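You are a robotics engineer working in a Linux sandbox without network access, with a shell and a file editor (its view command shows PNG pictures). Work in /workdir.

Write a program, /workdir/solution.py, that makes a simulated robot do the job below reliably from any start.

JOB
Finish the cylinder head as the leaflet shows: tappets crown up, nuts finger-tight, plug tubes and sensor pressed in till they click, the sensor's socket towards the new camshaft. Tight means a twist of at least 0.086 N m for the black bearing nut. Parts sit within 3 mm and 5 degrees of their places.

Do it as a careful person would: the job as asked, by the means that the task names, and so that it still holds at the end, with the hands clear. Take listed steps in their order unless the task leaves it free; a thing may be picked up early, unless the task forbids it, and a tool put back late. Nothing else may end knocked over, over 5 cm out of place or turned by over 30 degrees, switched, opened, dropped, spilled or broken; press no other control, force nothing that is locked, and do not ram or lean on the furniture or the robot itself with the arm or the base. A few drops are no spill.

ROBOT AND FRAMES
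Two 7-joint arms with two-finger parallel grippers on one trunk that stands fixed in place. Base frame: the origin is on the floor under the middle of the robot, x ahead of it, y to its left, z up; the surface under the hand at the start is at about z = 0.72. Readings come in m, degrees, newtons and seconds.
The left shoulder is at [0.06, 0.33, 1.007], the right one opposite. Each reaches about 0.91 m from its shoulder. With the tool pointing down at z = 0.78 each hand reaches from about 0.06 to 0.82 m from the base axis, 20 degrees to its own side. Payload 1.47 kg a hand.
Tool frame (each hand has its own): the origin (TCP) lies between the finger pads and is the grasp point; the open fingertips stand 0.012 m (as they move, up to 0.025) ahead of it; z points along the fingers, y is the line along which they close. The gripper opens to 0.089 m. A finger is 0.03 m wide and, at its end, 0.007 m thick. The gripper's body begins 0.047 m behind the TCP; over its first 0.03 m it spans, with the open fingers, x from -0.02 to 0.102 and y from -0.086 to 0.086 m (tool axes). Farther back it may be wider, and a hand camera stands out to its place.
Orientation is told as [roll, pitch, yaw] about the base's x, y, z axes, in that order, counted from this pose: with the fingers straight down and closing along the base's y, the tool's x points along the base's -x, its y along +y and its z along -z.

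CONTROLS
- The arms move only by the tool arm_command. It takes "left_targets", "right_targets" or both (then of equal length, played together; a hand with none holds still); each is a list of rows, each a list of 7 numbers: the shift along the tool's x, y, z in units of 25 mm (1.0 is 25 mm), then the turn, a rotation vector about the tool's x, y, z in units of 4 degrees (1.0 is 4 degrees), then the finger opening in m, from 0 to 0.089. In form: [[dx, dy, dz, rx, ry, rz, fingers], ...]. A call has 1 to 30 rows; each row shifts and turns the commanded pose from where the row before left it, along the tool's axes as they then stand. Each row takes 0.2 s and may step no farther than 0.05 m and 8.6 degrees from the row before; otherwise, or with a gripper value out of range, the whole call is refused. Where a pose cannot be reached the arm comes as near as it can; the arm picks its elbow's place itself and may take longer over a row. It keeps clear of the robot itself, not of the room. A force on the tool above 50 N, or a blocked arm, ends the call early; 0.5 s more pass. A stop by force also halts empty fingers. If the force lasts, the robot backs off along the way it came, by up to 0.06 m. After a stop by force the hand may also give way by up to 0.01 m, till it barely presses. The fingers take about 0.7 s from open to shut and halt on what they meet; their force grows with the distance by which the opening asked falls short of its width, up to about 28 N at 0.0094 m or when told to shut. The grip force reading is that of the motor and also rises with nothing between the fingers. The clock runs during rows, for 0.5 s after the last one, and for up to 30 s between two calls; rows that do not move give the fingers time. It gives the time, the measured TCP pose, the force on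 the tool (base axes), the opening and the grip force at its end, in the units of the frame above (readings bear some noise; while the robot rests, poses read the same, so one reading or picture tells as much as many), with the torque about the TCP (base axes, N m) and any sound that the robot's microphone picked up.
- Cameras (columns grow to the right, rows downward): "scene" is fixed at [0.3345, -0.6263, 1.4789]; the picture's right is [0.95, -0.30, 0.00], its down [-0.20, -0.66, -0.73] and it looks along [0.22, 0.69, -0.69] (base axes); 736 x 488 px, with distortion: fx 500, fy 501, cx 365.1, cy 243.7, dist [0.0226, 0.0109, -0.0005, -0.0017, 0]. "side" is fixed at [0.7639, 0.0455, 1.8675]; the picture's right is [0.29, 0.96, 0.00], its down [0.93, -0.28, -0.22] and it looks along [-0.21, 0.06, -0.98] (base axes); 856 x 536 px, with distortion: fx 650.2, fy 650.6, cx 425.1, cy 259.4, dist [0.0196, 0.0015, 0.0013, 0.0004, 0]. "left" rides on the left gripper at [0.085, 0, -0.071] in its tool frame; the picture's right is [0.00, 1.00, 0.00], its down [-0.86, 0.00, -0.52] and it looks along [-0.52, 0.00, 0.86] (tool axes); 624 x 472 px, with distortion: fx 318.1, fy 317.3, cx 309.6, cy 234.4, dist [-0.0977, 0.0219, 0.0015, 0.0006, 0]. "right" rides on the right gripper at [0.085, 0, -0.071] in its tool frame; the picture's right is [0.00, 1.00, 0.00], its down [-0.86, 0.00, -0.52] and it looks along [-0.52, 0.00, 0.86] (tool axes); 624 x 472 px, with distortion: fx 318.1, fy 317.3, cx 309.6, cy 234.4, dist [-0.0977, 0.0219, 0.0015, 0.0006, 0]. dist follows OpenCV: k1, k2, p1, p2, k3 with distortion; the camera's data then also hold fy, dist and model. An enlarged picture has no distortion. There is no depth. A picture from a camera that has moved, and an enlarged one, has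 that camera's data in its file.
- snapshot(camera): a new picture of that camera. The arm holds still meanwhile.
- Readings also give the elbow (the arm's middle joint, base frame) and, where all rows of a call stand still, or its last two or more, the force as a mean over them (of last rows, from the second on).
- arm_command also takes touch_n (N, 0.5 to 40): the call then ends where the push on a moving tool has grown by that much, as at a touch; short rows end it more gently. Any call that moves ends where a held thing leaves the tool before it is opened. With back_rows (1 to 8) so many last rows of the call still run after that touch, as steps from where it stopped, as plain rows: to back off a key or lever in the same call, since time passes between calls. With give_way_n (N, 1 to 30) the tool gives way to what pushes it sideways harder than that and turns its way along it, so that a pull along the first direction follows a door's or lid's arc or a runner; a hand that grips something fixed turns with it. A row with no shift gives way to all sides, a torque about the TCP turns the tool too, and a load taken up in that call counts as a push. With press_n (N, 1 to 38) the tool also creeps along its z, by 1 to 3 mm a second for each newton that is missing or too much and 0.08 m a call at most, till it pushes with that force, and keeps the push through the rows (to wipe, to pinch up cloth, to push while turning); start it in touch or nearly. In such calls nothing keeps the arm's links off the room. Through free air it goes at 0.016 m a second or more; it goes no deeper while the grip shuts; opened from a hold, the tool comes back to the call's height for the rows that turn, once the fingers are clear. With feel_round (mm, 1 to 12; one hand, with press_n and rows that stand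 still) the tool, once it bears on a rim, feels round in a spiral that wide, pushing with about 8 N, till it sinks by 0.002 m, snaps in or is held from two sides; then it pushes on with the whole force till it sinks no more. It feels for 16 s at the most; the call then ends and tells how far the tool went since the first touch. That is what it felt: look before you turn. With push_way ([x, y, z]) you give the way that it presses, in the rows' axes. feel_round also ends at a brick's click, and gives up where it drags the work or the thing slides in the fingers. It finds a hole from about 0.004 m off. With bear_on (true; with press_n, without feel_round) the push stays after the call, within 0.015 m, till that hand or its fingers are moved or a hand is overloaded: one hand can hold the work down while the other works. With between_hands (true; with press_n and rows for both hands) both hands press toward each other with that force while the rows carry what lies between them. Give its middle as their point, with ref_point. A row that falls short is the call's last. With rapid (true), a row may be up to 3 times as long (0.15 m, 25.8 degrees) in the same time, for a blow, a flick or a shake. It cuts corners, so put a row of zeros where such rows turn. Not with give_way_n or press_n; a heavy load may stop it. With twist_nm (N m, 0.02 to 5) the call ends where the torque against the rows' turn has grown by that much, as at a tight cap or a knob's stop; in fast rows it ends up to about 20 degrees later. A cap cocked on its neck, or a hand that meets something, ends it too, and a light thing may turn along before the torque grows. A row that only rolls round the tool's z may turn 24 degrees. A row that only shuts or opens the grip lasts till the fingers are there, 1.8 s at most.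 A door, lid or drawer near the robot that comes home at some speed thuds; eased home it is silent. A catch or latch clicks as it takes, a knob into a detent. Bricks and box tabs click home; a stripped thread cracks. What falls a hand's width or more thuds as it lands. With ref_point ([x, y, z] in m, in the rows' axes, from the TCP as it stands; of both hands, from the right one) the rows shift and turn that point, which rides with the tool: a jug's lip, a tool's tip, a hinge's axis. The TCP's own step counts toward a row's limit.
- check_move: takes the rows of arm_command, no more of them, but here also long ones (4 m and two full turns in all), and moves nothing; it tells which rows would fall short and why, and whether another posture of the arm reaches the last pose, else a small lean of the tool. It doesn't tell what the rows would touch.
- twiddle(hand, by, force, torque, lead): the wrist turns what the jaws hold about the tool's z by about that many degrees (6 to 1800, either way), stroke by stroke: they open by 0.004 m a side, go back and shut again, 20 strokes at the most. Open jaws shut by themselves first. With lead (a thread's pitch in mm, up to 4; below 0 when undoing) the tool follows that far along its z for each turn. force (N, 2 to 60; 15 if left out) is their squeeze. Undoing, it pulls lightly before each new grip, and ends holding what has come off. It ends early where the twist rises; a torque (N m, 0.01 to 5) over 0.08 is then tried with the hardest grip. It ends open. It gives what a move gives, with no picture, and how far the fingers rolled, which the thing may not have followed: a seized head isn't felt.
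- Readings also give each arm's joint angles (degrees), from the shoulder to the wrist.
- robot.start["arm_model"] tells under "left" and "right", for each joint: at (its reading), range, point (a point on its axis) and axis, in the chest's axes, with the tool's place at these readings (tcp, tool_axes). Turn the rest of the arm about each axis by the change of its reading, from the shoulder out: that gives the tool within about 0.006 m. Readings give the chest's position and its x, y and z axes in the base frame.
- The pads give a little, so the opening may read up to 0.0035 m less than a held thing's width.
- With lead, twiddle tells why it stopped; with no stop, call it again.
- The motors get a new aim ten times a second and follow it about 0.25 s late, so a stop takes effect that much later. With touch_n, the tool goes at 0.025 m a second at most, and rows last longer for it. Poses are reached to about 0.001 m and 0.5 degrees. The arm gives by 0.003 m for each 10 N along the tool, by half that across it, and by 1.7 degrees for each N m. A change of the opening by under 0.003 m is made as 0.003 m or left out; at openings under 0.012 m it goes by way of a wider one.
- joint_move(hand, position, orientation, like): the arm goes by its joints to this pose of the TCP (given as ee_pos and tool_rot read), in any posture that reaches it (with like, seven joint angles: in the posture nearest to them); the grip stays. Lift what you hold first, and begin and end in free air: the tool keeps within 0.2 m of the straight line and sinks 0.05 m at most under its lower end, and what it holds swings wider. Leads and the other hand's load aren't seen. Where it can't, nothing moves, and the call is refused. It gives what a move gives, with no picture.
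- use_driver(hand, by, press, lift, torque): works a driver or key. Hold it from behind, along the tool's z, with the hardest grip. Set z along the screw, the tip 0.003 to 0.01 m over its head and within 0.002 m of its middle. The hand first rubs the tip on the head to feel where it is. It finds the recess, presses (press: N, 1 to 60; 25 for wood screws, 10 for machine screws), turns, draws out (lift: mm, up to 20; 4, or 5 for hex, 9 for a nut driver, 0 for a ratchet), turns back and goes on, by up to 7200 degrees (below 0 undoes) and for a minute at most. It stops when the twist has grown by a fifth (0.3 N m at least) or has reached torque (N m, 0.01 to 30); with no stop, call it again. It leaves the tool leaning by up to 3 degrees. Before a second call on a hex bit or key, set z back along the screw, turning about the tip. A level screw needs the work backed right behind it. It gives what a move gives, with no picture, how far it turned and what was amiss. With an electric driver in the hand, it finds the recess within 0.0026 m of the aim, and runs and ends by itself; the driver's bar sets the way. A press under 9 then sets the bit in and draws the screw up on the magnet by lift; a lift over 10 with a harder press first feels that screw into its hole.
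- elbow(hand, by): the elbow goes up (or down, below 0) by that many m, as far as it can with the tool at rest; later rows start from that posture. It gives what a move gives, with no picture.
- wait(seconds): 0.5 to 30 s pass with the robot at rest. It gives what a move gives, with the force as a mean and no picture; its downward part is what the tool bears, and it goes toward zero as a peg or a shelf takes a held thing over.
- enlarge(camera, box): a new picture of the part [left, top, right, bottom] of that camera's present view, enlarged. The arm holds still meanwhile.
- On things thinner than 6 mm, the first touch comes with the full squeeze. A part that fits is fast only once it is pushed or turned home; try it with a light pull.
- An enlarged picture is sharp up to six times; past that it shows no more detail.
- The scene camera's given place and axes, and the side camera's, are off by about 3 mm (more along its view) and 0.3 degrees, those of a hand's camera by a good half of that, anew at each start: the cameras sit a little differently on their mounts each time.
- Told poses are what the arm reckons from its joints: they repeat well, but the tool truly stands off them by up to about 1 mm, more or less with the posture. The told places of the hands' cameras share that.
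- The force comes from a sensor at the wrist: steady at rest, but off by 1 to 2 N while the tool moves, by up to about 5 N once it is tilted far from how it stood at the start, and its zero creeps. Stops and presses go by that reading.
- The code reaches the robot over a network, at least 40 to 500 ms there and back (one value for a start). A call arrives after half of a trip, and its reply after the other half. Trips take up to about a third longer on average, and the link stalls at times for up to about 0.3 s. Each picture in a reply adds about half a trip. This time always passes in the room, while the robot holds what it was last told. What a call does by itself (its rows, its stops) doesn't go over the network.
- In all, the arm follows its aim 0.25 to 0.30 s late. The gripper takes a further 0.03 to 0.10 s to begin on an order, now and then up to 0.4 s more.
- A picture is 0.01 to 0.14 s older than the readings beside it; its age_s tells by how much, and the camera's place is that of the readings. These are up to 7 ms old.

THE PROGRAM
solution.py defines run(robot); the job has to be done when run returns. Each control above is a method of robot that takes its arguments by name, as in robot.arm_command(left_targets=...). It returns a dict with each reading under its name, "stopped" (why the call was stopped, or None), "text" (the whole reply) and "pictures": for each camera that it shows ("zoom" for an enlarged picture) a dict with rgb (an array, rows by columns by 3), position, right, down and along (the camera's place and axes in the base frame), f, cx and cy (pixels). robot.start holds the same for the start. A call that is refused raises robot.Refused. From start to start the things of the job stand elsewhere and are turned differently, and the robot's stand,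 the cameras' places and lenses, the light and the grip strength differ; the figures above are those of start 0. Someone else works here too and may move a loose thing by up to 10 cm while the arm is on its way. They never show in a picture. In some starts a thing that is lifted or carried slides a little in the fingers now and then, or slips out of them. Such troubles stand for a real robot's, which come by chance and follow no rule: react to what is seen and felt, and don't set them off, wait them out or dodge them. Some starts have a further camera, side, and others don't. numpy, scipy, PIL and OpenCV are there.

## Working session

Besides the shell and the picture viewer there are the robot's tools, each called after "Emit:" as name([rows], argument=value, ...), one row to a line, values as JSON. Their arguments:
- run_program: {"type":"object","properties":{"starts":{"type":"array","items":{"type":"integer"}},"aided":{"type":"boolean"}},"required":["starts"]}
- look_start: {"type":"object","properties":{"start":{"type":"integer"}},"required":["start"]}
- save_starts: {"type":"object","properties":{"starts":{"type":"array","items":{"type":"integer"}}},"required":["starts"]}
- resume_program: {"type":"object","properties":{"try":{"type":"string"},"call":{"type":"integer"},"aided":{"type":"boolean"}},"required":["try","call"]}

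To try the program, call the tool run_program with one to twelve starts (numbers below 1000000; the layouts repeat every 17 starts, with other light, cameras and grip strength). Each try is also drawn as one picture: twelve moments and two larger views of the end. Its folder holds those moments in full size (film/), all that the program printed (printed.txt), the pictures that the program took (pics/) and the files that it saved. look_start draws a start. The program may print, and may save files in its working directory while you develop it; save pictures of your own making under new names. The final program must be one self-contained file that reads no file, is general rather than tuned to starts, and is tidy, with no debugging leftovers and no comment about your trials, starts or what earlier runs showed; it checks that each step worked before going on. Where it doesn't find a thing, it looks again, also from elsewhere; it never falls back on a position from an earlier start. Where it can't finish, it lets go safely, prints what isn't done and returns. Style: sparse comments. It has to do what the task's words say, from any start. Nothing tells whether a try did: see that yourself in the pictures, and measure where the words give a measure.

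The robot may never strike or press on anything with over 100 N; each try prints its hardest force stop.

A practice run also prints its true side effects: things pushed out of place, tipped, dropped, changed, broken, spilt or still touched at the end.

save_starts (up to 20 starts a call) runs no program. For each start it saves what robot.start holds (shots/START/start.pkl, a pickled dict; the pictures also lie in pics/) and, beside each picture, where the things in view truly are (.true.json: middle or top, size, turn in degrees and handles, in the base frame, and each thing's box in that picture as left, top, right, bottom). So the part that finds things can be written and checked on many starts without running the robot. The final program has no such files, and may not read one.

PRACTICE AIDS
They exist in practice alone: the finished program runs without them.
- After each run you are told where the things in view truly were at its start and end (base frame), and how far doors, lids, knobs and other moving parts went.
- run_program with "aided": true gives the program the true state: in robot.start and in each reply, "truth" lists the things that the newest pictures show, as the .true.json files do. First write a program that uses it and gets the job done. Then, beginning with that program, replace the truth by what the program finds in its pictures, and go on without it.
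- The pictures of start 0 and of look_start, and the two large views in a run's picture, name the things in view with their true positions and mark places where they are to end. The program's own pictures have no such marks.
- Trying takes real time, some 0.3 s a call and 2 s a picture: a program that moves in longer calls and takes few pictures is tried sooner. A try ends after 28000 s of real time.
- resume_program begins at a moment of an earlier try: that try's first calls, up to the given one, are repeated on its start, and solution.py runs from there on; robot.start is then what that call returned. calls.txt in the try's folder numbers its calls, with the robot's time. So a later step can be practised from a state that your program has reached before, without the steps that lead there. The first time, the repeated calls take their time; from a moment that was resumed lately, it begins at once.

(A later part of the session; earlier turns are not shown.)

```bash
cd /workdir; cat src/00_head.py src/10_arm.py src/20_room.py
```

```text
"""Finishes the inlet side of the cylinder head: tappets, sensor, camshaft, caps, nuts, plug tubes."""
import copy
import itertools

import cv2
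import numpy as np
from scipy.spatial import ConvexHull
from scipy.spatial.transform import Rotation

BENCH = 0.72
MM = 0.001
X, Y, Z = np.eye(3)
DOWN = np.diag([-1.0, 1.0, -1.0])
WIDE = 0.089


class Trouble(Exception):
    """A step did not work out."""


def vec(*values):
    return np.array(values, float)


def norm(v):
    return np.linalg.norm(v, axis=-1)


def unit(v):
    return v / (norm(v)[..., None] + 1e-12)


def turn_by(vector):
    return Rotation.from_rotvec(vector).as_matrix()


def rot(axis, degrees):
    return turn_by(np.radians(np.asarray(degrees, float))[..., None] * axis)


def rotvec(matrix):
    return Rotation.from_matrix(matrix).as_rotvec()


def angle_between(a, b):
    return np.degrees(np.arccos(np.clip(((a * b).sum((-1, -2)) - 1) / 2, -1, 1)))


def heading(v):
    return np.degrees(np.arctan2(v[..., 1], v[..., 0]))


def aligning(a, b):
    """The shortest turn that takes the direction a to b."""
    return turn_by(unit(np.cross(a, b)) * np.arccos(np.clip((a * b).sum(-1, keepdims=True), -1, 1)))


class Pose:
    """A place and axes, or an array of them."""

    def __init__(self, p=(0, 0, 0), R=np.eye(3)):
        p, R = np.asarray(p, float), np.asarray(R, float)
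        shape = np.broadcast_shapes(p.shape[:-1], R.shape[:-2])
        self.p, self.R = np.broadcast_to(p, shape + (3,)).copy(), np.broadcast_to(R, shape + (3, 3)).copy()

    @staticmethod
    def stack(poses):
        return Pose([a.p for a in poses], [a.R for a in poses])

    def __getitem__(self, index):
        return Pose(self.p[index], self.R[index])

    def __matmul__(self, other):
        if isinstance(other, Pose):
            return Pose(self.p + (self.R @ other.p[..., None])[..., 0], self.R @ other.R)
        return np.asarray(other, float) @ self.R.swapaxes(-1, -2) + (self.p if self.p.ndim == 1 else self.p[:, None])

    @property
    def inv(self):
        return Pose(R=self.R.swapaxes(-1, -2)) @ Pose(-self.p)

    def moved(self, shift):
        return Pose(self.p + shift, self.R)

    def varied(self, x):
        """Shifted by x[:3] and turned about its origin by the rotation vector x[3:6]."""
        return Pose(self.p + x[:3], turn_by(x[3:6]) @ self.R)

    def towards(self, other, share):
        return Pose(self.p + share * (other.p - self.p), self.R @ turn_by(share * rotvec(self.R.T @ other.R)))


def tool_axes(yaw):
    return rot(Z, yaw) @ DOWN


# ---------------------------------------------------------------- the arms

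PALM = MM * np.array([(x, y, -56, 11) for x in (-13, 13) for y in (-40, -20, 0, 20, 40)]
                     + [(0, s * y, z, r) for s in (-1, 1) for y, z, r in ((26, -80, 29), (20, -110, 34), (12, -145, 40))]
                     + [(x, y, z, 6) for y in (-11, 0, 11) for x, z in ((-40, -87), (-51, -87), (-51, -100), (-51, -114))]
                     + [(x, y, z, 8) for y in (-6, 6) for x, z in ((100, -85), (94, -75), (84, -81), (90, -91))]
                     + [(50, 0, -113, 10), (67, 0, -102, 10), (0, 0, -185, 55), (0, 0, -250, 55)])


def tip_reach(opening):
    """How far the fingertips stand ahead of the TCP."""
    return np.sqrt(0.055 ** 2 - (0.0355 - (WIDE - opening) / 2) ** 2) - 0.0303


def hand_balls(opening, closing_to=None):
    """The gripper, camera and wrist as balls (x, y, z, radius) in the tool frame; the tips' corners come first."""
    h, t = opening / 2, tip_reach(closing_to or opening)
    balls = [(x, s * (h + y), t, 0) for x in (-0.015, 0.015) for y in (0, 0.007) for s in (-1, 1)]
    for s in (-1, 1):
        finger = [(x, 3.5, z, 3.5) for z in (3.5, 11, 19, 27, 35) for x in (-11.5, -6, 0, 6, 11.5)]
        finger += [(x, y, z, r) for x in (-4, 4) for y, z, r in
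                   ((9, 13, 5), (9, 21, 5), (9, 29, 5), (9, 37, 5), (11, 45, 7), (21, 53, 7), (32, 61, 7), (44, 70, 8))]
        balls += [(x * MM, s * (h + y * MM), t - z * MM, r * MM) for x, y, z, r in finger]
    return np.vstack([balls, PALM])


def placed(balls, poses):
    middles = poses @ balls[:, :3]
    return np.concatenate([middles, np.broadcast_to(balls[:, 3:], (*middles.shape[:-1], 1))], -1)


def finger_shape(opening):
    h, t = opening / 2 / MM, tip_reach(opening) / MM
    return Shape([np.array([(x, s * (h + y), t - z) for x in (-15.5, 15.5) for y, z in ((0, -0.5), (8, -0.5), (0, 70), (45, 70))])
                  for s in (-1, 1)], spacing=50)


class Chain:
    """Kinematics of one arm, for many poses at once."""

    def __init__(self, start, side):
        model = start["arm_model"][side]
        chest = Pose(start["chest position"], np.array(start["chest axes"]).T)
        self.at, self.range = np.radians(model["at"]), np.radians(model["range"])
        self.points = chest @ model["point"]
        self.axes = unit(np.array(model["axis"]) @ chest.R.T)
        self.tool = chest @ Pose(model["tcp"], np.array(model["tool_axes"]).T)
        self.shoulder = self.points[0]
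        self.sign = np.sign(self.axes[0, 2])
        self.cross = np.array([np.cross(np.eye(3), a) for a in self.axes])

    def forward(self, q):
        R, t = np.tile(np.eye(3), (len(q), 1, 1)), np.zeros((len(q), 3))
        points, axes = [], []
        for point, axis, K, a in zip(self.points, self.axes, self.cross, (q - self.at).T[:, :, None, None]):
            points.append(R @ point + t)
            axes.append(R @ axis)
            R = R @ (np.eye(3) + np.sin(a) * K + (1 - np.cos(a)) * (K @ K))
            t = points[-1] - R @ point
        return R @ self.tool.p + t, R @ self.tool.R, np.stack(points, 1), np.stack(axes, 1)

    def solve(self, poses, q=None):
        """Joint angles for the poses, elbow up or like q, and the degrees that are left to the nearest limit."""
        p, R = poses.p, poses.R
        if q is None:
            bearing = np.arctan2(p[:, 1] - self.shoulder[1], p[:, 0] - self.shoulder[0])
            roll = bearing - np.arctan2(-R[:, 0, 1], R[:, 1, 1]) + np.pi
            q = np.tile([0, 0.2, 0, 1.8, 0, 1.2, 0], (len(p), 1))
            q[:, 0], q[:, 6] = self.sign * bearing, self.sign * roll
        q, free = np.array(q, float), [0, 1, 3, 4, 5, 6]
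        for _ in range(18):
            tip, axes_now, points, axes = self.forward(q)
            miss = np.c_[p - tip, 0.3 * rotvec(R @ axes_now.transpose(0, 2, 1))]
            J = np.concatenate([np.cross(axes, tip[:, None] - points), 0.3 * axes], 2)[:, free]
            step = np.linalg.solve(J @ J.transpose(0, 2, 1) + 2e-4 * np.eye(6), J @ miss[..., None])[..., 0]
            q[:, free] += step * np.minimum(1, 0.5 / (np.abs(step).max(1, keepdims=True) + 1e-9))
            q[:, 3] = np.maximum(q[:, 3], 0.45)
        q[:, 6] = (q[:, 6] + np.pi) % (2 * np.pi) - np.pi
        off_base = (norm((points[:, 5] - self.shoulder)[:, :2]) - 0.15) / 0.003
        return q, np.where(norm(miss) < 1e-3, np.minimum(self.slack(q), off_base), -99.0)

    def slack(self, q):
        limits = np.degrees(np.minimum(q - self.range[:, 0], self.range[:, 1] - q).min(1))
        stretched, flat_wrist = np.degrees(q[:, 3]) - 32, np.degrees(q[:, 5]) - 6
        return np.minimum.reduce([limits - 6, stretched, flat_wrist, 125 - np.abs(np.degrees(q[:, 4]))])

    def balls(self, q):
        """The upper arm, forearm and wrist as balls."""
        points = self.forward(q)[2]
        shoulder, elbow, wrist = points[:, 1], points[:, 3], points[:, 5]
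        middles = [(shoulder + elbow) / 2] + [elbow + s * (wrist - elbow) for s in (0, 0.33, 0.67, 1)]
        return np.concatenate([np.stack(middles, 1), np.full((len(q), 5, 1), 0.075)], 2)


class Hand:
    def __init__(self, robot, side):
        self.robot, self.side = robot, side
        self.chain = Chain(robot.start, side)
        self.mount, self.lens = np.zeros(6), View(robot.start["pictures"][side])
        self.drift = np.zeros(3)  # from the last picture's frame to the arm's own reckoning
        self.opening = WIDE
        self.held = self.grip = None
        self.held_width, self.clicks = 0.0, 0
        self.read(robot.start)
        self.aim = self.pose

    def read(self, reply):
        def get(name):
            return reply[f"{self.side}_{name}"]
        turn = Rotation.from_euler("xyz", get("tool_rot"), degrees=True).as_matrix()
        self.pose = Pose(get("ee_pos"), turn @ DOWN)
        self.q = np.radians(get("joint angles"))
        self.force, self.moment = np.array(get("ft_force")), np.array(get("moment"))
        self.width = get("gripper_width")
        self.stopped = reply["stopped"]
        self.clicks += any(sound in str(reply.get("heard")) for sound in ("snap", "click"))
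        if self.held and ("left the tool" in str(self.stopped) or self.width < self.held_width - 0.007):
            lost, self.held, self.aim = self.held, None, self.pose
            lost.pose = self.pose @ self.grip.inv
            raise Trouble(f"a {lost.kind.name} slipped out of the fingers")

    def follow(self, poses, **options):
        """Plays the poses, one a row. False if the call was stopped."""
        for first in range(0, len(poses), 30):
            rows, begin = [], self.aim
            for pose in poses[first:first + 30]:
                step = self.aim.inv @ pose
                rows.append([*(step.p / 0.025).tolist(), *(np.degrees(rotvec(step.R)) / 4).tolist(),
                             float(self.opening)])
                self.aim = pose
            self.read(self.robot.arm_command(**{f"{self.side}_targets": rows}, **options))
            if self.stopped or options.keys() & {"press_n", "give_way_n"}:
                way = self.aim.p - begin.p
                if "touch_n" in options and norm(way) > 1e-4 and angle_between(begin.R, self.aim.R) < 1:
                    self.aim = begin.towards(self.aim, (self.pose.p - begin.p) @ way / (way @ way))
                if norm(self.aim.p - self.pose.p) > 0.002 or "touch_n" not in options:
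                    self.aim = self.pose
            if self.stopped:
                return False
        return True

    def line(self, goal, step=0.02, **options):
        return self.follow(between(self.aim, goal, step) or [goal], **options)

    def shift(self, by, step=0.02, **options):
        return self.line(self.aim.moved(by), step, **options)

    def settle(self, goal, within=0.0003):
        """Corrects the aim until the measured pose is the goal."""
        for gain in (1, 0.8, 0.7, 0.6, 0.5):
            miss, turn = goal.p - self.pose.p, rotvec(goal.R @ self.pose.R.T)
            if norm(miss) > 0.012:
                raise Trouble(f"the {self.side} arm does not get there")
            if norm(miss[:2]) < within and abs(miss[2]) < 2 * within and norm(turn) < 0.007:
                return
            self.line(self.aim.varied(gain * np.r_[miss, turn]))

    def fingers(self, opening):
        self.opening = opening
        self.follow([self.aim])

    def rest(self, rows=3, **options):
        return self.follow([self.aim] * rows, **options)

    def lift(self, height):
        """Draws straight up, giving way to whatever the fingers rub on."""
        top = self.pose.p[2] + height
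        if not (self.shift(0.024 * Z, 0.003, give_way_n=4) and self.shift((top - self.aim.p[2]) * Z, 0.008)):
            raise Trouble(f"the {self.side} hand did not come free")

    def feel(self, force, width):
        """Feels round for the way in, pressing straight down."""
        self.rest(2, press_n=force, feel_round=width, push_way=(-self.pose.R[2]).tolist())

    def twiddle(self, **options):
        """Gives how far the fingers rolled."""
        reply = self.robot.twiddle(hand=self.side, **options)
        self.read(reply)
        self.aim, self.opening = self.pose, self.width
        return reply["fingers rolled"]

    def swing(self, pose, q=None):
        """Goes by the joints into the elbow-up posture. False if the call was stopped."""
        angles = Rotation.from_matrix(pose.R @ DOWN).as_euler("xyz", degrees=True)
        like = np.degrees(self.chain.solve(pose[None])[0][0] if q is None else q)
        self.read(self.robot.joint_move(hand=self.side, position=pose.p.tolist(), orientation=angles.tolist(),
                                        like=like.tolist()))
        self.aim = self.pose if self.stopped else pose
        return not self.stopped

    def glide(self, poses):
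        """Follows the poses, and raises the elbow again wherever it has wandered off."""
        for first in range(0, len(poses), 10):
            if not self.follow(poses[first:first + 10]):
                return False
            if abs(self.q[2]) > np.radians(13):
                self.read(self.robot.elbow(hand=self.side, by=0.1))
        return True

    def cross(self, postures):
        """Goes through the postures by a joint move, or by rows where that is refused."""
        path = Pose(*self.chain.forward(postures)[:2])
        try:
            return self.swing(path[-1], postures[-1])
        except self.robot.Refused:
            return self.glide(through([self.aim, *path], 0.04))

    def stands_upright(self, point):
        """Whether the hand can work straight down on a part at this point."""
        return self.chain.solve(Pose(point + 0.085 * Z, tool_axes(180))[None])[1][0] > 1

    def present_grasp(self):
        return Grasps([(self.grip.p, self.grip.R, self.width, 0)])

    def own_balls(self):
        own = hand_balls(max(self.opening, self.width))
        return np.vstack([own, placed(self.held.kind.balls, self.grip.inv)]) if self.held else own

    def balls(self, poses, q):
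        return np.concatenate([placed(self.own_balls(), poses), self.chain.balls(q)], 1)

    def bodies(self, pose, q):
        """This arm and its foot, as the other arm has to keep clear of them."""
        balls = np.vstack([self.chain.balls(q[None])[0], [[*pose @ (-0.1 * Z), 0.1]]])
        foot = body(post(110, -300, 90), Pose(self.chain.shoulder))
        return [(Pose(ball[:3]), np.full(3, ball[3]), ball[3]) for ball in balls] + [foot]


# ---------------------------------------------------------------- keeping clear

def body(corners, frame=Pose()):
    """The box round the corners (mm), or the upright cylinder if they lie in one: (frame, half sizes, rounding)."""
    middle, half = (corners.max(0) + corners.min(0)) / 2 * MM, np.ptp(corners, axis=0) / 2 * MM
    is_round = norm(corners[:, :2] * MM - middle[:2]).max() < 1.01 * half[:2].min()
    return frame @ Pose(middle), half, half[:2].min() * is_round


def roller(corners, frame):
    """The same for a box or cylinder that lies along y."""
    return body(lying(corners) * [1, -1, 1], frame @ Pose(R=rot(X, -90)))


def corner_gap(a, b):
    return np.hypot(np.maximum(a, 0), np.maximum(b, 0)) + np.minimum(np.maximum(a, b), 0)


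def clearance(balls, bodies, most=0.04):
    """For each set of balls, the smallest gap to any of the bodies."""
    flat = balls.reshape(-1, 4).T.copy()
    middles, radii = flat[:3], flat[3]
    low, high = middles - radii - most, middles + radii + most
    lowest, highest, gaps = low.min(1), high.max(1), np.full(len(radii), most)
    for frame, half, rounding in bodies:
        begin, end = frame.p - np.abs(frame.R) @ half, frame.p + np.abs(frame.R) @ half
        if np.all((end > lowest) & (begin < highest)):
            near = np.flatnonzero((low[2] < end[2]) & (low[1] < end[1]) & (high[1] > begin[1])
                                  & (low[0] < end[0]) & (high[0] > begin[0]))
            a, b, c = np.abs(frame.R.T @ (middles[:, near] - frame.p[:, None])) - half[:, None]
            side = corner_gap(a + rounding, b + rounding) - rounding
            gaps[near] = np.minimum(gaps[near], corner_gap(side, c) - radii[near])
    return gaps.reshape(balls.shape[:2]).min(1)


def between(a, b, step=0.02):
    n = int(np.ceil(max(norm(b.p - a.p) / step, angle_between(a.R, b.R) / 6) - 1e-4))
    return [a.towards(b, s) for s in np.linspace(0, 1, n + 1)[1:]]


def through(stations, step=0.02):
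    return [pose for a, b in zip(stations, stations[1:]) for pose in between(a, b, step)]


def keeps_clear(hand, path, q, ends, bodies):
    """For each pose of a path, whether it has room enough; near the path's ends a little will do."""
    room = np.minimum(clearance(placed(hand.own_balls(), ends), bodies), 0.012) - 0.002
    away = np.array([norm(path.p - end.p) + 0.002 * angle_between(path.R, end.R) for end in ends]).T
    return clearance(hand.balls(path, q), bodies) >= np.minimum(0.025, (room + 0.25 * np.maximum(0, away - 0.03)).min(1))


def plan_carry(hand, goal, bodies):
    """Rows that take the held part to the goal gently and no higher than need be; None if there is no such way."""
    chain, ends = hand.chain, Pose.stack([hand.aim, goal])
    postures, slack = chain.solve(ends)
    postures[0, 6] += 2 * np.pi * np.round((hand.q[6] - postures[0, 6]) / (2 * np.pi))
    count = 2 + int(max(norm(goal.p - hand.aim.p) / 0.012, np.degrees(np.abs(postures[1] - postures[0]).max()) / 4))
    shares, middle = np.linspace(0, 1, count)[:, None], hand.grip.inv @ hand.held.kind.middle
    q = postures[0] + shares * (postures[1] - postures[0])
    across, lowest = Pose(*chain.forward(q)[:2]), (ends @ middle[None])[:, 0, 2].min()
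    across.p[:, 2] += lowest - (across @ middle[None])[:, 0, 2]
    needed = np.full(count, np.inf)
    for up in np.arange(0.24, -0.001, -0.015):
        needed[keeps_clear(hand, across.moved(up * Z), q + [0, -1.2 * up, 0, 0, 0, 0, 0], ends, bodies)] = up
    needed[[0, -1]] = ends.p[:, 2] - across.p[[0, -1], 2]
    if np.isinf(needed).any():
        return None
    ups = (needed - 0.014 * np.maximum(0, np.abs(np.arange(count) - np.arange(count)[:, None]) - 1)).max(1)
    path = Pose.stack(through([hand.aim, *across.moved(ups[:, None] * Z)[1:-1], goal]) or [goal])
    q, left = chain.solve(path)
    smooth = np.abs(np.diff(np.r_[postures[0, 6], q[:, 6]])).max() < 1
    return list(path) if smooth and left.min() > min(0, slack.min()) - 4 and keeps_clear(hand, path, q, ends, bodies).all() else None


def plan_route(hand, goal, bodies):
    """Rows up, joint moves across and rows down to the goal, as low as keeps clear; None if there is no such way."""
    chain, ends = hand.chain, Pose.stack([hand.aim, goal])
    postures, slack = chain.solve(ends)
    postures[0] = hand.q

    def clear(q):
        return keeps_clear(hand, Pose(*chain.forward(q)[:2]), q, ends, bodies).all()

    def way_out(k, height):
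        pose, up = ends[k], max(0, height - ends.p[k, 2])
        back = unit((chain.shoulder - pose.p) * [1, 1, 0])
        for first, inwards in ((0, 0), (0, 0.05), (0, -0.05), (0.04, 0.05), (0.04, 0.1), (0.07, 0.14)):
            knee, top = pose.moved(min(first, up) * Z), pose.moved(up * Z + inwards * back)
            poses = [pose] + through([pose, knee, top], 0.03)
            q, left = chain.solve(Pose.stack(poses), [postures[k]] * len(poses))
            q[:, 6] += 2 * np.pi * np.round((postures[k, 6] - q[:, 6]) / (2 * np.pi))
            if len(poses) == 1:
                return poses, postures[k]
            if left[1:].min() > np.clip(slack[k], -20, 0) - 4 and np.ptp(q[:, 6]) < 2 and clear(q[1:]):
                return poses, q[-1]
        return None

    ways = [way_out(k, 0) for k in (0, 1)]
    for height, arch in itertools.product(np.arange(0.78, 1.2, 0.03) if slack[1] > -3 else (), (0, 0.3)):
        if not arch:
            ways = [way_out(k, height) or ways[k] for k in (0, 1)]
        (rise, first), (fall, last) = ways
        legs = 1 + int(max(abs(last[0] - first[0]) / 0.7, abs(last[6] - first[6]) / 2.2))
        legs += legs % 2 * (arch > 0)
        shares = np.linspace(0, 1, 20 * legs + 1)[1:, None]
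        across = first + shares * (last - first) - arch * (1 - np.abs(2 * shares - 1)) * np.eye(7)[1]
        if (not arch or height > 0.95) and clear(across):
            return rise[1:], np.split(across, legs), fall[-2::-1] if len(fall) > 1 else []
    return None
```

```bash
cd /workdir; cat src/60_job.py dev/d0.py
```

```text
# ---------------------------------------------------------------- the job

class Job(Cell):
    def __init__(self, robot):
        super().__init__(robot)
        self.places = []

    def lay_out(self):
        for kind, spots, height, entry in (
                (TAPPET, BORES, 56.4, 13.6), (SENSOR, [SENSOR_HOLE], DECK, 13.6), (CAMSHAFT, [(INLET, 0)], 95.3, 48),
                (CAP, [(INLET, y) for y in SADDLES], 96, 33), (NUT, STUDS, 116, 13), (TUBE, WELLS, 56.4, 13.6)):
            self.places += [Place(kind, self.head @ Pose(vec(*at, height) * MM), entry * MM) for at in spots]

    def pick(self, move):
        hand, thing, kind = move.hand, move.thing, move.thing.kind
        hand.opening = move.pick_opening
        self.go(hand, (thing.pose @ move.pick_turn @ move.grasp).moved(0.07 * Z))
        hand.fingers(move.pick_opening)
        view = enlarged(hand, around(thing.middle, kind.radius + 0.008), self.screens_for(thing))
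        free = freedoms((5, 3, 1.5), (0.5, 6, 2), thing.pose.R) if kind is CAMSHAFT else SLIDE
        pose, quality = max((refine([view], kind.shape, pose, free) for pose in thing.pose @ kind.doubts), key=lambda fit: fit[1])
        if quality < 0.9 * SURE[kind] or norm(pose @ kind.middle - thing.middle) > 0.005:
            raise Trouble(f"the {kind.name} is not where it was")
        if kind is TAPPET and not self.doubt and right_way_round([view], pose) is not pose:
            raise Trouble("the tappet is not crown up")
        if hand.chain.solve((pose @ move.pick_turn @ move.grasp)[None])[1][0] < 1:
            pose = Pose(pose @ kind.middle - thing.pose.R @ kind.middle, thing.pose.R)
        if not kind.period:
            pose = Pose(pose.p, aligning(thing.pose.R[:, 2], pose.R[:, 2]) @ thing.pose.R)
        thing.pose = pose.moved(hand.drift) @ move.pick_turn
        tool = thing.pose @ move.grasp
        hand.line(tool.moved(0.05 * Z))
        hand.settle(tool.moved(0.05 * Z), 0.0006)
        lowered = hand.aim.moved(-0.05 * Z)
        if not any(hand.line(lowered, 0.005, touch_n=force) for force in (4, 5)):
            hand.shift(0.05 * Z, 0.01)
            raise Trouble(f"the fingers met something at the {kind.name}")
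        hand.settle(tool, 0.0004)
        hand.fingers(0.0)
        if not (0.005 if move.makeshift else move.width - 0.0045) < hand.width < move.width + 0.0035:
            hand.fingers(move.pick_opening)
            hand.shift(0.05 * Z, 0.01)
            raise Trouble(f"the fingers did not close well on the {kind.name}")
        grip = thing.pose.inv @ hand.pose
        hand.held, hand.held_width, hand.grip = thing, hand.width, grip @ Pose((grip.inv @ move.grasp).p * Y)
        if not hand.shift((0.004 if move.drags else 0.04) * Z, 0.01):
            raise Trouble(f"the {kind.name} did not come up with the hand")

    def drag(self, move):
        hand, path = move.hand, move.place.path
        hand.follow(through([hand.aim, *(path @ (move.begin.pose.inv @ hand.aim))], 0.005), touch_n=15)
        hand.shift(-0.004 * Z)
        self.release(hand, move.place_opening)
        hand.lift(0.06)
        self.find_again(move.thing)

    def see_grip(self, hand):
        """Measures how the part sits in the fingers. Gives its pose."""
        kind = hand.held.kind
        view = enlarged(hand, around(hand.pose @ hand.grip.inv @ kind.middle, 1.2 * kind.radius + 0.005))
        tool = hand.pose.moved(-hand.drift)
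        guess = tool @ hand.grip.inv
        free = freedoms((0.7, 1, 0.7), (4 * (kind is CAMSHAFT), 0.7, 0), hand.pose.R)
        pose, best = refine([view], kind.shape, guess, free, 0.0015)
        best += 0.06
        free = freedoms((2, 1, 2), (4 * (kind is CAMSHAFT), 4, 0), hand.pose.R)
        for x, z, pitch in itertools.product((0, -4, 4), (0, 4, 8, -4), (0, -10, 10)):
            slid = tool @ Pose(vec(x, 0, z + 15) * MM, rot(Y, pitch)) @ Pose(-15 * MM * Z) @ hand.grip.inv
            other, quality = refine([view], kind.shape, slid, free)
            quality -= 6 * norm(other @ kind.middle - guess @ kind.middle) + 0.003 * angle_between(other.R, guess.R)
            if quality > best:
                pose, best = other, quality
        if kind is NUT:  # too small for one picture to tell its distance
            sight = unit(guess @ kind.middle - view.pose.p)
            pose = pose.moved(sight * (sight @ (guess @ kind.middle - pose @ kind.middle)))
        hand.grip = pose.inv @ tool
        return pose.moved(hand.drift)

    def see_deck(self, hand, place):
        """The place as this hand sees it from where it is."""
        head, lens = self.head_for[hand], hand.lens
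        screens = self.screens_for(hand.held) + [(hand.held.kind.shape, hand.pose @ hand.grip.inv)] if hand.held else []
        lens.pose = hand.pose @ LENS
        marks = head @ DECK_SHAPE.outline(head, lens.pose.p, screens + [(finger_shape(hand.width), hand.pose)])[0]
        marks = marks[lens.shows(marks, 10)]
        if len(marks) > 60:
            nearest = marks[np.argsort(norm(marks - place.pose.p))[:170]]
            view = enlarged(hand, np.vstack([nearest - 0.004, nearest + 0.004]), screens)
            seen, quality = refine([view], DECK_SHAPE, head, freedoms((0.5, 0.5, 0.3), (0, 0, 0.05)), 0.0015, whole=False)
            head = seen if quality > 0.4 else head
        return (head @ self.head.inv @ place.pose).moved(hand.drift)

    def lower(self, hand, tool, entry, force):
        """Brings the held part down until it bears. Gives how far it stays above its goal."""
        above = tool.moved((entry + 0.003) * Z)
        if not (hand.line(above.moved(0.008 * Z), 0.01) and hand.line(above, 0.004, touch_n=5)):
            return hand.pose.p[2] - tool.p[2]
        hand.settle(above, 0.0002)
        if entry < 0.02 or hand.shift(-(entry - 0.003) * Z, 0.004, touch_n=force):
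            hand.shift((tool.p[2] - hand.pose.p[2] - 0.007) * Z, 0.002, touch_n=force)
        return hand.pose.p[2] - tool.p[2]

    def release(self, hand, opening):
        hand.held.pose, hand.held = hand.pose @ hand.grip.inv, None
        hand.fingers(opening)

    def set_down(self, hand, pose, opening, anyhow=False):
        """Puts the held part on the bench, or the sensor upright into the wooden block."""
        thing = hand.held
        self.go(hand, (pose @ hand.grip).moved(0.04 * Z))
        self.see_grip(hand)
        in_block = thing.kind is SENSOR and pose.R[2, 2] > 0.9 and self.loose(BLOCK)
        if in_block:
            block = min(in_block, key=lambda b: norm(b.pose.p - pose.p))
            view = enlarged(hand, around(block.middle, 0.035),
                            self.screens_for(block, thing) + [(SENSOR_SHAPE, hand.pose @ hand.grip.inv)])
            seen, quality = refine([view], BLOCK_SHAPE, block.pose)
            if quality < 0.7 * SURE[BLOCK] and not anyhow:
                raise Trouble("the wooden block is not where it was")
            block.pose, pose = seen, Pose(seen @ (0.02 * Z) + hand.drift, pose.R)
        balls = placed(hand_balls(opening, hand.width), pose @ hand.grip)
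        drop = max(0, BENCH + 0.0015 - (balls[:, 2] - balls[:, 3]).min())
        tool = (pose @ hand.grip).moved(drop * Z)
        if drop:
            hand.line(tool, 0.005, touch_n=5)
        elif self.lower(hand, tool, 0.014, 5) > 0.005 and in_block:
            hand.feel(8, 4)
        if hand.pose.p[2] - tool.p[2] > 0.005 and not anyhow:
            hand.shift(0.04 * Z, 0.01)
            raise Trouble(f"the {thing.kind.name} cannot be set down there")
        self.release(hand, opening)
        hand.lift(0.06)
        if drop and not anyhow:
            self.find_again(thing)

    def start_thread(self, hand, goal):
        """Turns the held nut on to its stud. Whether it then withstands a light pull."""
        axis, begin = Pose(goal.p), hand.aim
        hand.follow([axis @ Pose(R=rot(Z, -turn)) @ axis.inv @ begin for turn in np.linspace(0, FIRST_TURN, 16)],
                    press_n=4, push_way=(-begin.R[2]).tolist())
        low = hand.pose.p[2]
        hand.shift(0.008 * Z, 0.001, touch_n=10)
        return hand.pose.p[2] - low < 0.003

    def insert(self, move):
        """Brings the held part into its place, as far as it goes with a light push. Gives the place as seen."""
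        hand, place, kind, turn = move.hand, move.place, move.place.kind, move.place_turn
        allowed = {NUT: 0.0087, SENSOR: 0.0085, TUBE: 0.008}.get(kind, 0.002)
        for attempt in range(4):
            self.go(hand, (place.pose @ turn @ hand.grip).moved(place.hover * Z))
            before = hand.pose @ hand.grip.inv
            now = self.see_grip(hand)
            slid = norm(now.p - before.p) > 0.0015 or angle_between(now.R, before.R) > 3
            if slid:
                choice = Choice(self, hand, hand.held, place.pose, hand.present_grasp(), fitting=True)
                if not np.isfinite(choice.costs[0]):
                    raise Trouble(f"the {kind.name} has slid too far in the fingers")
                turn, move.place_opening = choice.turns[0], choice.opening(0)
                self.go(hand, (place.pose @ turn @ hand.grip).moved(place.hover * Z))
            goal = self.see_deck(hand, place)
            tool = goal @ turn @ hand.grip
            gap = self.lower(hand, tool, place.entry + 0.003 * slid, 12)
            for width in (1.5, 4):
                if allowed - 0.003 * (kind is NUT and attempt > 0) < gap < place.entry + 0.005:
                    hand.feel(10, width)
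                    gap = hand.pose.p[2] - tool.p[2]
            if self.start_thread(hand, goal) if kind is NUT and 0.003 < gap < 0.012 else gap < allowed and kind is not NUT:
                place.pose = place.pose @ turn
                return goal @ turn
            hand.lift(max(0.025, place.hover - gap))
        raise Trouble(f"the {kind.name} does not go into its place")

    def press_home(self, hand, pose, kind, force):
        """Presses on the part's top with the fingertips."""
        axes = tool_axes(heading(hand.pose.R[:, 1]) - 90) if hand.stands_upright(pose.p) else hand.aim.R
        top = np.vstack(kind.shape.solids)[:, 2].max()
        above = Pose(pose.p + (top + 0.012) * Z - tip_reach(0.012) * axes[:, 2], axes)
        if hand.aim.p[2] < above.p[2] + 0.008:
            hand.lift(max(0.025, above.p[2] + 0.01 - hand.aim.p[2]))
        hand.fingers(0.012)
        hand.line(above, 0.01, touch_n=8)
        hand.settle(above, 0.0005)
        hand.shift(-0.036 * Z, 0.0012, touch_n=force)

    def screw_down(self, hand, goal, height):
        """Runs the nut down its stud from that height and tightens it. False if it did not end tight on the cap."""
        lowest, tight = goal.p + (tip_reach(0.013) + 0.003) * Z, 0
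        hand.fingers(0.026)
        for _ in range(6):
            tool = Pose(lowest + height * Z, tool_axes(heading(hand.pose.R[:, 1]) - 90))
            if hand.aim.p[2] > tool.p[2] + 0.02:
                hand.line(tool.moved(0.02 * Z), 0.01)
                hand.settle(tool.moved(0.02 * Z))
            if not tight:
                hand.line(tool, 0.003, touch_n=6)
                hand.settle(tool, 0.0005)
            rolled = hand.twiddle(by=1080, force=15, torque=TIGHT, lead=float(np.clip(height / MM / 3, 0.05, PITCH)))
            height = max(0, height - PITCH * MM * abs(rolled) / 360)
            tight = tight + 1 if "twist" in str(hand.stopped) else 0
            if tight == 2 or hand.stopped and not tight:
                break
        return tight == 2

    def sits(self, hand, place, views):
        """Where the part at this place is seen to be, and how clearly."""
        kind, goal = place.kind, self.head_for[hand] @ self.head.inv @ place.pose
        free = freedoms((0.5, 2 if kind is CAMSHAFT else 0.5, 2), (1.5, 1.5, 12 if kind is NUT else 2))
        fits = [refine(views, kind.shape, pose.moved(up * Z), free, 0.002, whole=False)
                for up in np.arange(0, 0.015, 0.0035) for pose in goal @ kind.doubts]
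        pose, quality = max(fits, key=lambda fit: fit[1] - 15 * abs(fit[0].p[2] - goal.p[2])
                            - 0.02 * np.degrees(np.arccos(min(1, fit[0].R[:, 2] @ goal.R[:, 2]))))
        return self.head @ self.head_for[hand].inv @ pose, quality

    def check(self, hand, place, thing):
        """Looks at a part that was just put in, and again from all sides if it seems wrong. Whether it was seen."""
        hand.lift(max(0.04, BENCH + 0.17 - hand.aim.p[2]))
        hand.fingers(0.07)
        view = enlarged(hand, around(place.pose @ thing.kind.middle, thing.kind.radius + 0.012), self.screens_for(thing))
        thing.pose, quality = self.sits(hand, place, [view])
        if quality < 0.3 or not place.holds(thing.pose):
            thing.pose, quality = self.sits(hand, place, self.close_views(thing, [hand]))
        return quality > 0.3

    def fit(self, move):
        hand, place, thing, kind = move.hand, move.place, move.thing, move.place.kind
        clicks, snaps = hand.clicks, kind in (SENSOR, TUBE)
        goal = self.insert(move)
        if snaps:
            hand.shift(-0.014 * Z, 0.0012, touch_n=15)
        self.release(hand, move.place_opening)
        for attempt in range(3):
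            height, fast = max(0, thing.pose.p[2] - goal.p[2]), True
            if attempt:
                self.go(hand, (place.pose @ hand.grip).moved(place.hover * Z))
            if kind is NUT:
                fast = self.screw_down(hand, goal, height if attempt else THREAD - PITCH * MM * FIRST_TURN / 360)
            elif snaps:
                self.press_home(hand, goal.moved(height * Z), kind, 27 + 5 * attempt)
                fast = hand.clicks > clicks or attempt == 2
            elif attempt:
                self.press_home(hand, goal.moved(height * Z), kind, 10)
            if not self.check(hand, place, thing):
                raise Trouble(f"the {kind.name} is not seen at its place")
            if fast and place.holds(thing.pose):
                thing.pose, thing.fitted, place.thing = place.pose, True, thing
                return
        if kind is NUT:
            thing.fitted = True
            raise Trouble("a nut does not come tight")

    def recover(self, move):
        """Puts down what the hand still holds, and looks how things stand."""
        hand, thing = move.hand, move.thing
        if hand.held:
            places = [move.begin.pose] + [place.pose for place in stopovers(self, thing) if not place.drop and (
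                thing.kind is CAMSHAFT or abs(place.pose.R[2, 2] - thing.pose.R[2, 2]) < 0.2)]
            best = min((Choice(self, hand, thing, pose, hand.present_grasp()) for pose in places),
                       key=lambda choice: choice.costs[0] + 5 * norm(choice.pose.p - hand.pose.p))
            try:
                self.set_down(hand, best.pose @ best.turns[0], best.opening(0), anyhow=True)
            except Trouble:
                if hand.held:
                    raise
        self.find_again(thing)
        if move.place not in self.places and self.doubt > 1:
            self.rescan(move.place.pose.p, 0.13)

    def next_move(self, place, last):
        for offset in (0.0, 0.05, -0.05):
            if not self.loose(place.kind):
                self.survey(offset)
        for _ in range(3):
            things = sorted(self.loose(place.kind), key=lambda thing: thing is not last)
            if not things:
                raise Trouble(f"a {place.kind.name} was not found")
            on_head = [thing for thing in things if thing.middle[2] > DECK_LEVEL - 0.005]
            if move := on_head and plan_move(self, on_head, place) or plan_move(self, things, place):
                return move
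            self.find_again(things[0])
        raise Trouble(f"there is no way to bring a {place.kind.name} to its place")

    def fill(self, place):
        last, self.doubt = None, 0
        for _ in range(20):
            move = self.next_move(place, last)
            try:
                self.pick(move)
                if move.place is place:
                    self.fit(move)
                elif move.drags:
                    self.drag(move)
                elif move.makeshift:
                    self.set_down(move.hand, move.place.pose @ move.place_turn, move.place_opening, anyhow=True)
                    self.find_again(move.thing)
                else:
                    self.set_down(move.hand, move.place.pose @ move.place_turn, move.place_opening)
            except Trouble as trouble:
                if move.thing.fitted:
                    raise
                print(f"Trying again: {trouble}.")
                self.doubt += 1
                self.recover(move)
            if place.thing:
                return
            last = move.thing if move.thing in self.things else self.things[-1]
        raise Trouble(f"a {place.kind.name} could not be fitted")

    def withdraw(self):
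        for hand in self.hands:
            if hand.held:
                hand.shift(-0.25 * Z, 0.005, touch_n=4)
                self.release(hand, min(WIDE, hand.width + 0.01))
                hand.shift(0.06 * Z, 0.01)
        lower = min(self.hands, key=lambda hand: hand.pose.p[2])
        self.go(lower, self.parking(lower))


def run(robot):
    job = Job(robot)
    try:
        job.find_head()
        job.take_stock()
        job.lay_out()
        for place in job.places:
            job.fill(place)
    except (Trouble, robot.Refused) as trouble:
        left = [place.kind.name for place in job.places if not place.thing]
        print(f"Stopped: {trouble}. Not done:", ", ".join(f"{left.count(n)} x {n}" for n in dict.fromkeys(left)) or "all")
    try:
        job.withdraw()
    except (Trouble, robot.Refused) as trouble:
        print(f"The hands are not parked: {trouble}.")


# ======== dev
GO_ON=True
import pickle, time, sys, traceback
def mm(v): return np.round(np.asarray(v)*1000,1).tolist()
def dg(R): return np.round(np.degrees(rotvec(R)),1).tolist()
_n=[0]; _calls=[0]; _last={}; _t0=time.time()
def log(*a,f='log.txt'):
    with open(f,'a') as o: o.write(' '.join(map(str,a))+'\n')
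_print=print
def print(*a): _print(*a); log('!!!',f'#{_calls[0]}',*a)
def shot(v,items,tag,gain=1.5,pre='o'):
    im=np.ascontiguousarray(np.clip(255*(v.image[...,::-1]/255.)**(1/gain),0,255).astype(np.uint8))
    for sh,pose in items:
        for u in v.project(pose@sh.outline(pose,v.pose.p,v.screens)[0]):
            if np.all(np.abs(u)<5000): cv2.circle(im,tuple(np.round(u*16).astype(int).tolist()),12,(0,255,0),-1,cv2.LINE_AA,4)
    cv2.putText(im,f'#{_calls[0]} {tag}',(2,18),0,0.65,(255,255,0),2); cv2.imwrite(f'{pre}{_calls[0]:04d}.jpg',im)
class Spy:
    def __init__(s,r): s.r=r; s.start=r.start; s.Refused=r.Refused
    def __getattr__(s,name):
        def call(**k):
            try: r=getattr(s.r,name)(**k)
            except s.Refused as e: log('REFUSED',name,str(e)[:200]); raise
            _calls[0]+=1
            side=k.get('hand') or k.get('camera') or ('left' if 'left_targets' in k else 'right'); rows=k.get(side+'_targets')
            opts={a:b for a,b in k.items() if a not in ('hand','camera','like','position','orientation','box','push_way') and 'targets' not in a}
            if name=='enlarge': pass
            else:
                t=f"#{_calls[0]} {name[:5]} {side[0]} {len(rows) if rows else ''} {opts or ''} p{mm(r[side+'_ee_pos'])} r{r[side+'_tool_rot']} F{r[side+'_ft_force']} M{r[side+'_moment']} w{r[side+'_gripper_width']*1000:.1f} e{r[side+'_joint angles'][2]:.0f} {r.get('heard') or ''} {r.get('fingers rolled') or ''} {(r['stopped'] or '').split('): ')[-1].split('; the comm')[0][:70]}"
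                log(t,f='trace.txt')
                if 'feel_round' in k or name=='twiddle': log(f'#{_calls[0]}',r['text'].replace('\n',' | '),f='texts.txt')
                if r.get('heard') or 'feel_round' in k or (r['stopped'] and 'touch_n' not in k and 'the twist' not in r['stopped']): log('    ',t)
            return r
        return call
_refine=refine
def refine(views,shape,pose,*a,**k):
    p,q=_refine(views,shape,pose,*a,**k); fr=sys._getframe(1); who=fr.f_code.co_name
    _last.setdefault('fits',[]).extend([(p,q)]*(who!='spot' and sys._getframe(2).f_code.co_name!='spot')); _last['view']=views[0] if views else None; _last['fits']=_last['fits'][-400:]
    if who=='<genexpr>': who=sys._getframe(2).f_code.co_name
    if who in ('pick','see_deck','set_down'):
        log(f'  #{_calls[0]} {who} q={q:.2f}',mm(p.p-pose.p),dg(p.R@pose.R.T)); shot(views[0],[(shape,p)],f'{who} {q:.2f}')
    return p,q
def wrap(cls,name,after,before=lambda *a,**k:None):
    f=getattr(cls,name)
    def g(*a,**k):
        _last['fits']=[]; b=before(*a,**k); r=f(*a,**k)
        try: after(r,b,*a,**k)
        except Exception as e: log('devbug',name,repr(e)[:80])
        return r
    setattr(cls,name,g)
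def _grip(r,b,j,h):
    q=[x[1] for x in _last['fits'] if np.array_equal(x[0].R,r.R)]; d=h.pose.R.T
    log(f'  #{_calls[0]} grip q={q[0]:.2f} q0={_last["fits"][0][1]:.2f} max={max(x[1] for x in _last["fits"]):.2f} tool:',mm(d@(r@h.held.kind.middle-b@h.held.kind.middle)),dg(d@r.R@b.R.T@d.T),f'w{h.width*1000:.1f}'); shot(_last['view'],[(h.held.kind.shape,r.moved(-h.drift))],f'grip {q[0]:.2f}')
wrap(Job,'see_grip',_grip,lambda j,h:h.pose@h.grip.inv)
wrap(Job,'lower',lambda r,b,j,h,tool,*a:log(f'  #{_calls[0]} lower',mm(h.pose.p-tool.p),h.force.tolist(),bool(h.stopped)))
wrap(Job,'press_home',lambda r,b,j,h,*a:log(f'  #{_calls[0]} pressed',mm(h.pose.p[2]),h.force.tolist()))
wrap(Job,'screw_down',lambda r,b,j,h,g,z:log(f'  #{_calls[0]} screwed',r,mm(z),'tips',mm(h.pose.p[2]-g.p[2]-tip_reach(.013))))
wrap(Job,'start_thread',lambda r,b,j,h,g:log(f'  #{_calls[0]} thread',r,mm(h.pose.p[2]-b),h.force.tolist()),lambda j,h,g:h.pose.p[2])
_cv=Job.close_views
def close_views(j,*a):
    _last['close']=_cv(j,*a); return _last['close']
Job.close_views=close_views
def _exam(r,b,j,t):
    vs=_last['close']; k=t.kind; best={}
    for p,q in _last['fits']:
        key=float(round(p.R[2,2]*2)/2); best[key]=max(best.get(key,0),round(q,2))
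    log(f'  #{_calls[0]} examine',k.name,r,mm(t.middle),'moved',mm(t.middle-b.p-b.R@k.middle),'z',t.pose.R[:,2].round(2).tolist(),best,len(vs))
    n=_calls[0]
    for i,v in enumerate(vs): _calls[0]=n-len(vs)+1+i; shot(v,[(k.shape,t.pose)],f'exam {r}',pre='e')
    pickle.dump(dict(kind=k.name,start=(b.p,b.R),pose=(t.pose.p,t.pose.R),ok=r,views=[dict(image=v.image.astype(np.float16),told=(v.told.p,v.told.R),pose=(v.pose.p,v.pose.R),focal=v.focal,centre=v.centre,bend=v.bend,size=v.size,screens=[([c*1000 for c in s.solids],p.p,p.R) for s,p in v.screens if s is HEAD_SHAPE or norm(p.p-t.middle)<0.25]) for v in vs]),open(f'exam{n:04d}.pkl','wb'))
wrap(Job,'examine',_exam,lambda j,t:t.pose)
def _sits(r,b,j,h,place,views):
    log(f'  #{_calls[0]} sits q={r[1]:.2f}',mm(r[0].p-place.pose.p),dg(r[0].R@place.pose.R.T)); shot(_last['view'],[(place.kind.shape,j.head_for[h]@j.head.inv@r[0])],f'sits {r[1]:.2f}')
wrap(Job,'sits',_sits)
def _found(r,b,j,views,*a,**k):
    r=[t for t in j.things if t not in b]; gone=[(t.kind.name,mm(t.middle)) for t in b if t not in j.things]
    if gone: log('  gone',gone)
    for v in views: v.screens=v.screens[:3]
    log(f'  #{_calls[0]} seen',[(t.kind.name[-6:],mm(t.middle),float(round(t.pose.R[2,2],1))) for t in r] if len(r)<8 else {k.name:sum(t.kind is k for t in r) for k in SURE})
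    if len(views)==1: shot(views[0],[(t.kind.shape,t.pose) for t in r],'rescan')
wrap(Job,'recognise',_found,lambda j,*a,**k:list(j.things))
wrap(Job,'lay_out',lambda r,b,j:[log(h.side,mm(h.mount[:3]),np.degrees(h.mount[3:]).round(2),mm(j.head_for[h].p)) for h in j.hands])
_pm=plan_move
def plan_move(j,things,goal,*a):
    P=lambda x:(x.p,x.R); t=time.time()
    pickle.dump(dict(start={k:v for k,v in j.robot.start.items() if k not in ('pictures','truth')},head=P(j.head),hf=[P(j.head_for[h]) for h in j.hands],lens={h.side:{k:v for k,v in j.robot.start['pictures'][h.side].items() if k!='rgb'} for h in j.hands},mounts=[h.mount for h in j.hands],fixed=[(P(f),h,r) for f,h,r in j.fixed],
        screens=[P(p) for _,p in j.screens],filled=[j.things.index(p.thing) if p.thing in j.things else None for p in j.places],
        things=[(t.kind.name,P(t.pose),t.fitted) for t in j.things],which=[j.things.index(t) for t in things],goal=j.places.index(goal)),open(f'state{j.places.index(goal):02d}_{_calls[0]:04d}.pkl','wb'))
    m=_pm(j,things,goal,*a)
    if m is None: log(f'!!! #{_calls[0]} no plan',goal.kind.name,[mm(t.middle) for t in things]); return m
    log(f'#{_calls[0]} {goal.kind.name.upper()} {j.places.index(goal)}',m.hand.side,'cost',round(m.cost,1),'from',mm(m.thing.middle),'grasp',mm(m.grasp.p),dg(m.grasp.R),'' if m.place is goal else f'via {m.thing.kind.name} {mm(m.place.pose.p)} z{m.place.pose.R[2,2]:.1f} drop{m.place.drop} drag{int(m.drags)}',f'plan {time.time()-t:.0f}s T{time.time()-_t0:.0f}')
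    return m
_pc=plan_carry
def plan_carry(h,goal,b):
    r=_pc(h,goal,b); log(f'  #{_calls[0]} carry',r and (len(r),mm(max(p.p[2] for p in r)),mm(h.aim.p[2]),mm(goal.p[2]))); return r
_fill=Job.fill
def fill(j,place):
    try: _fill(j,place)
    except Trouble as e:
        log('!!! SKIP',e)
        if any(h.held for h in j.hands): raise
if GO_ON: Job.fill=fill
_run=run
def run(robot):
    try: _run(Spy(robot))
    except Exception as e: log(traceback.format_exc()[-900:]); _print('CRASH',repr(e)[:100])
    log('END',_calls[0],f'T{time.time()-_t0:.0f}')
```

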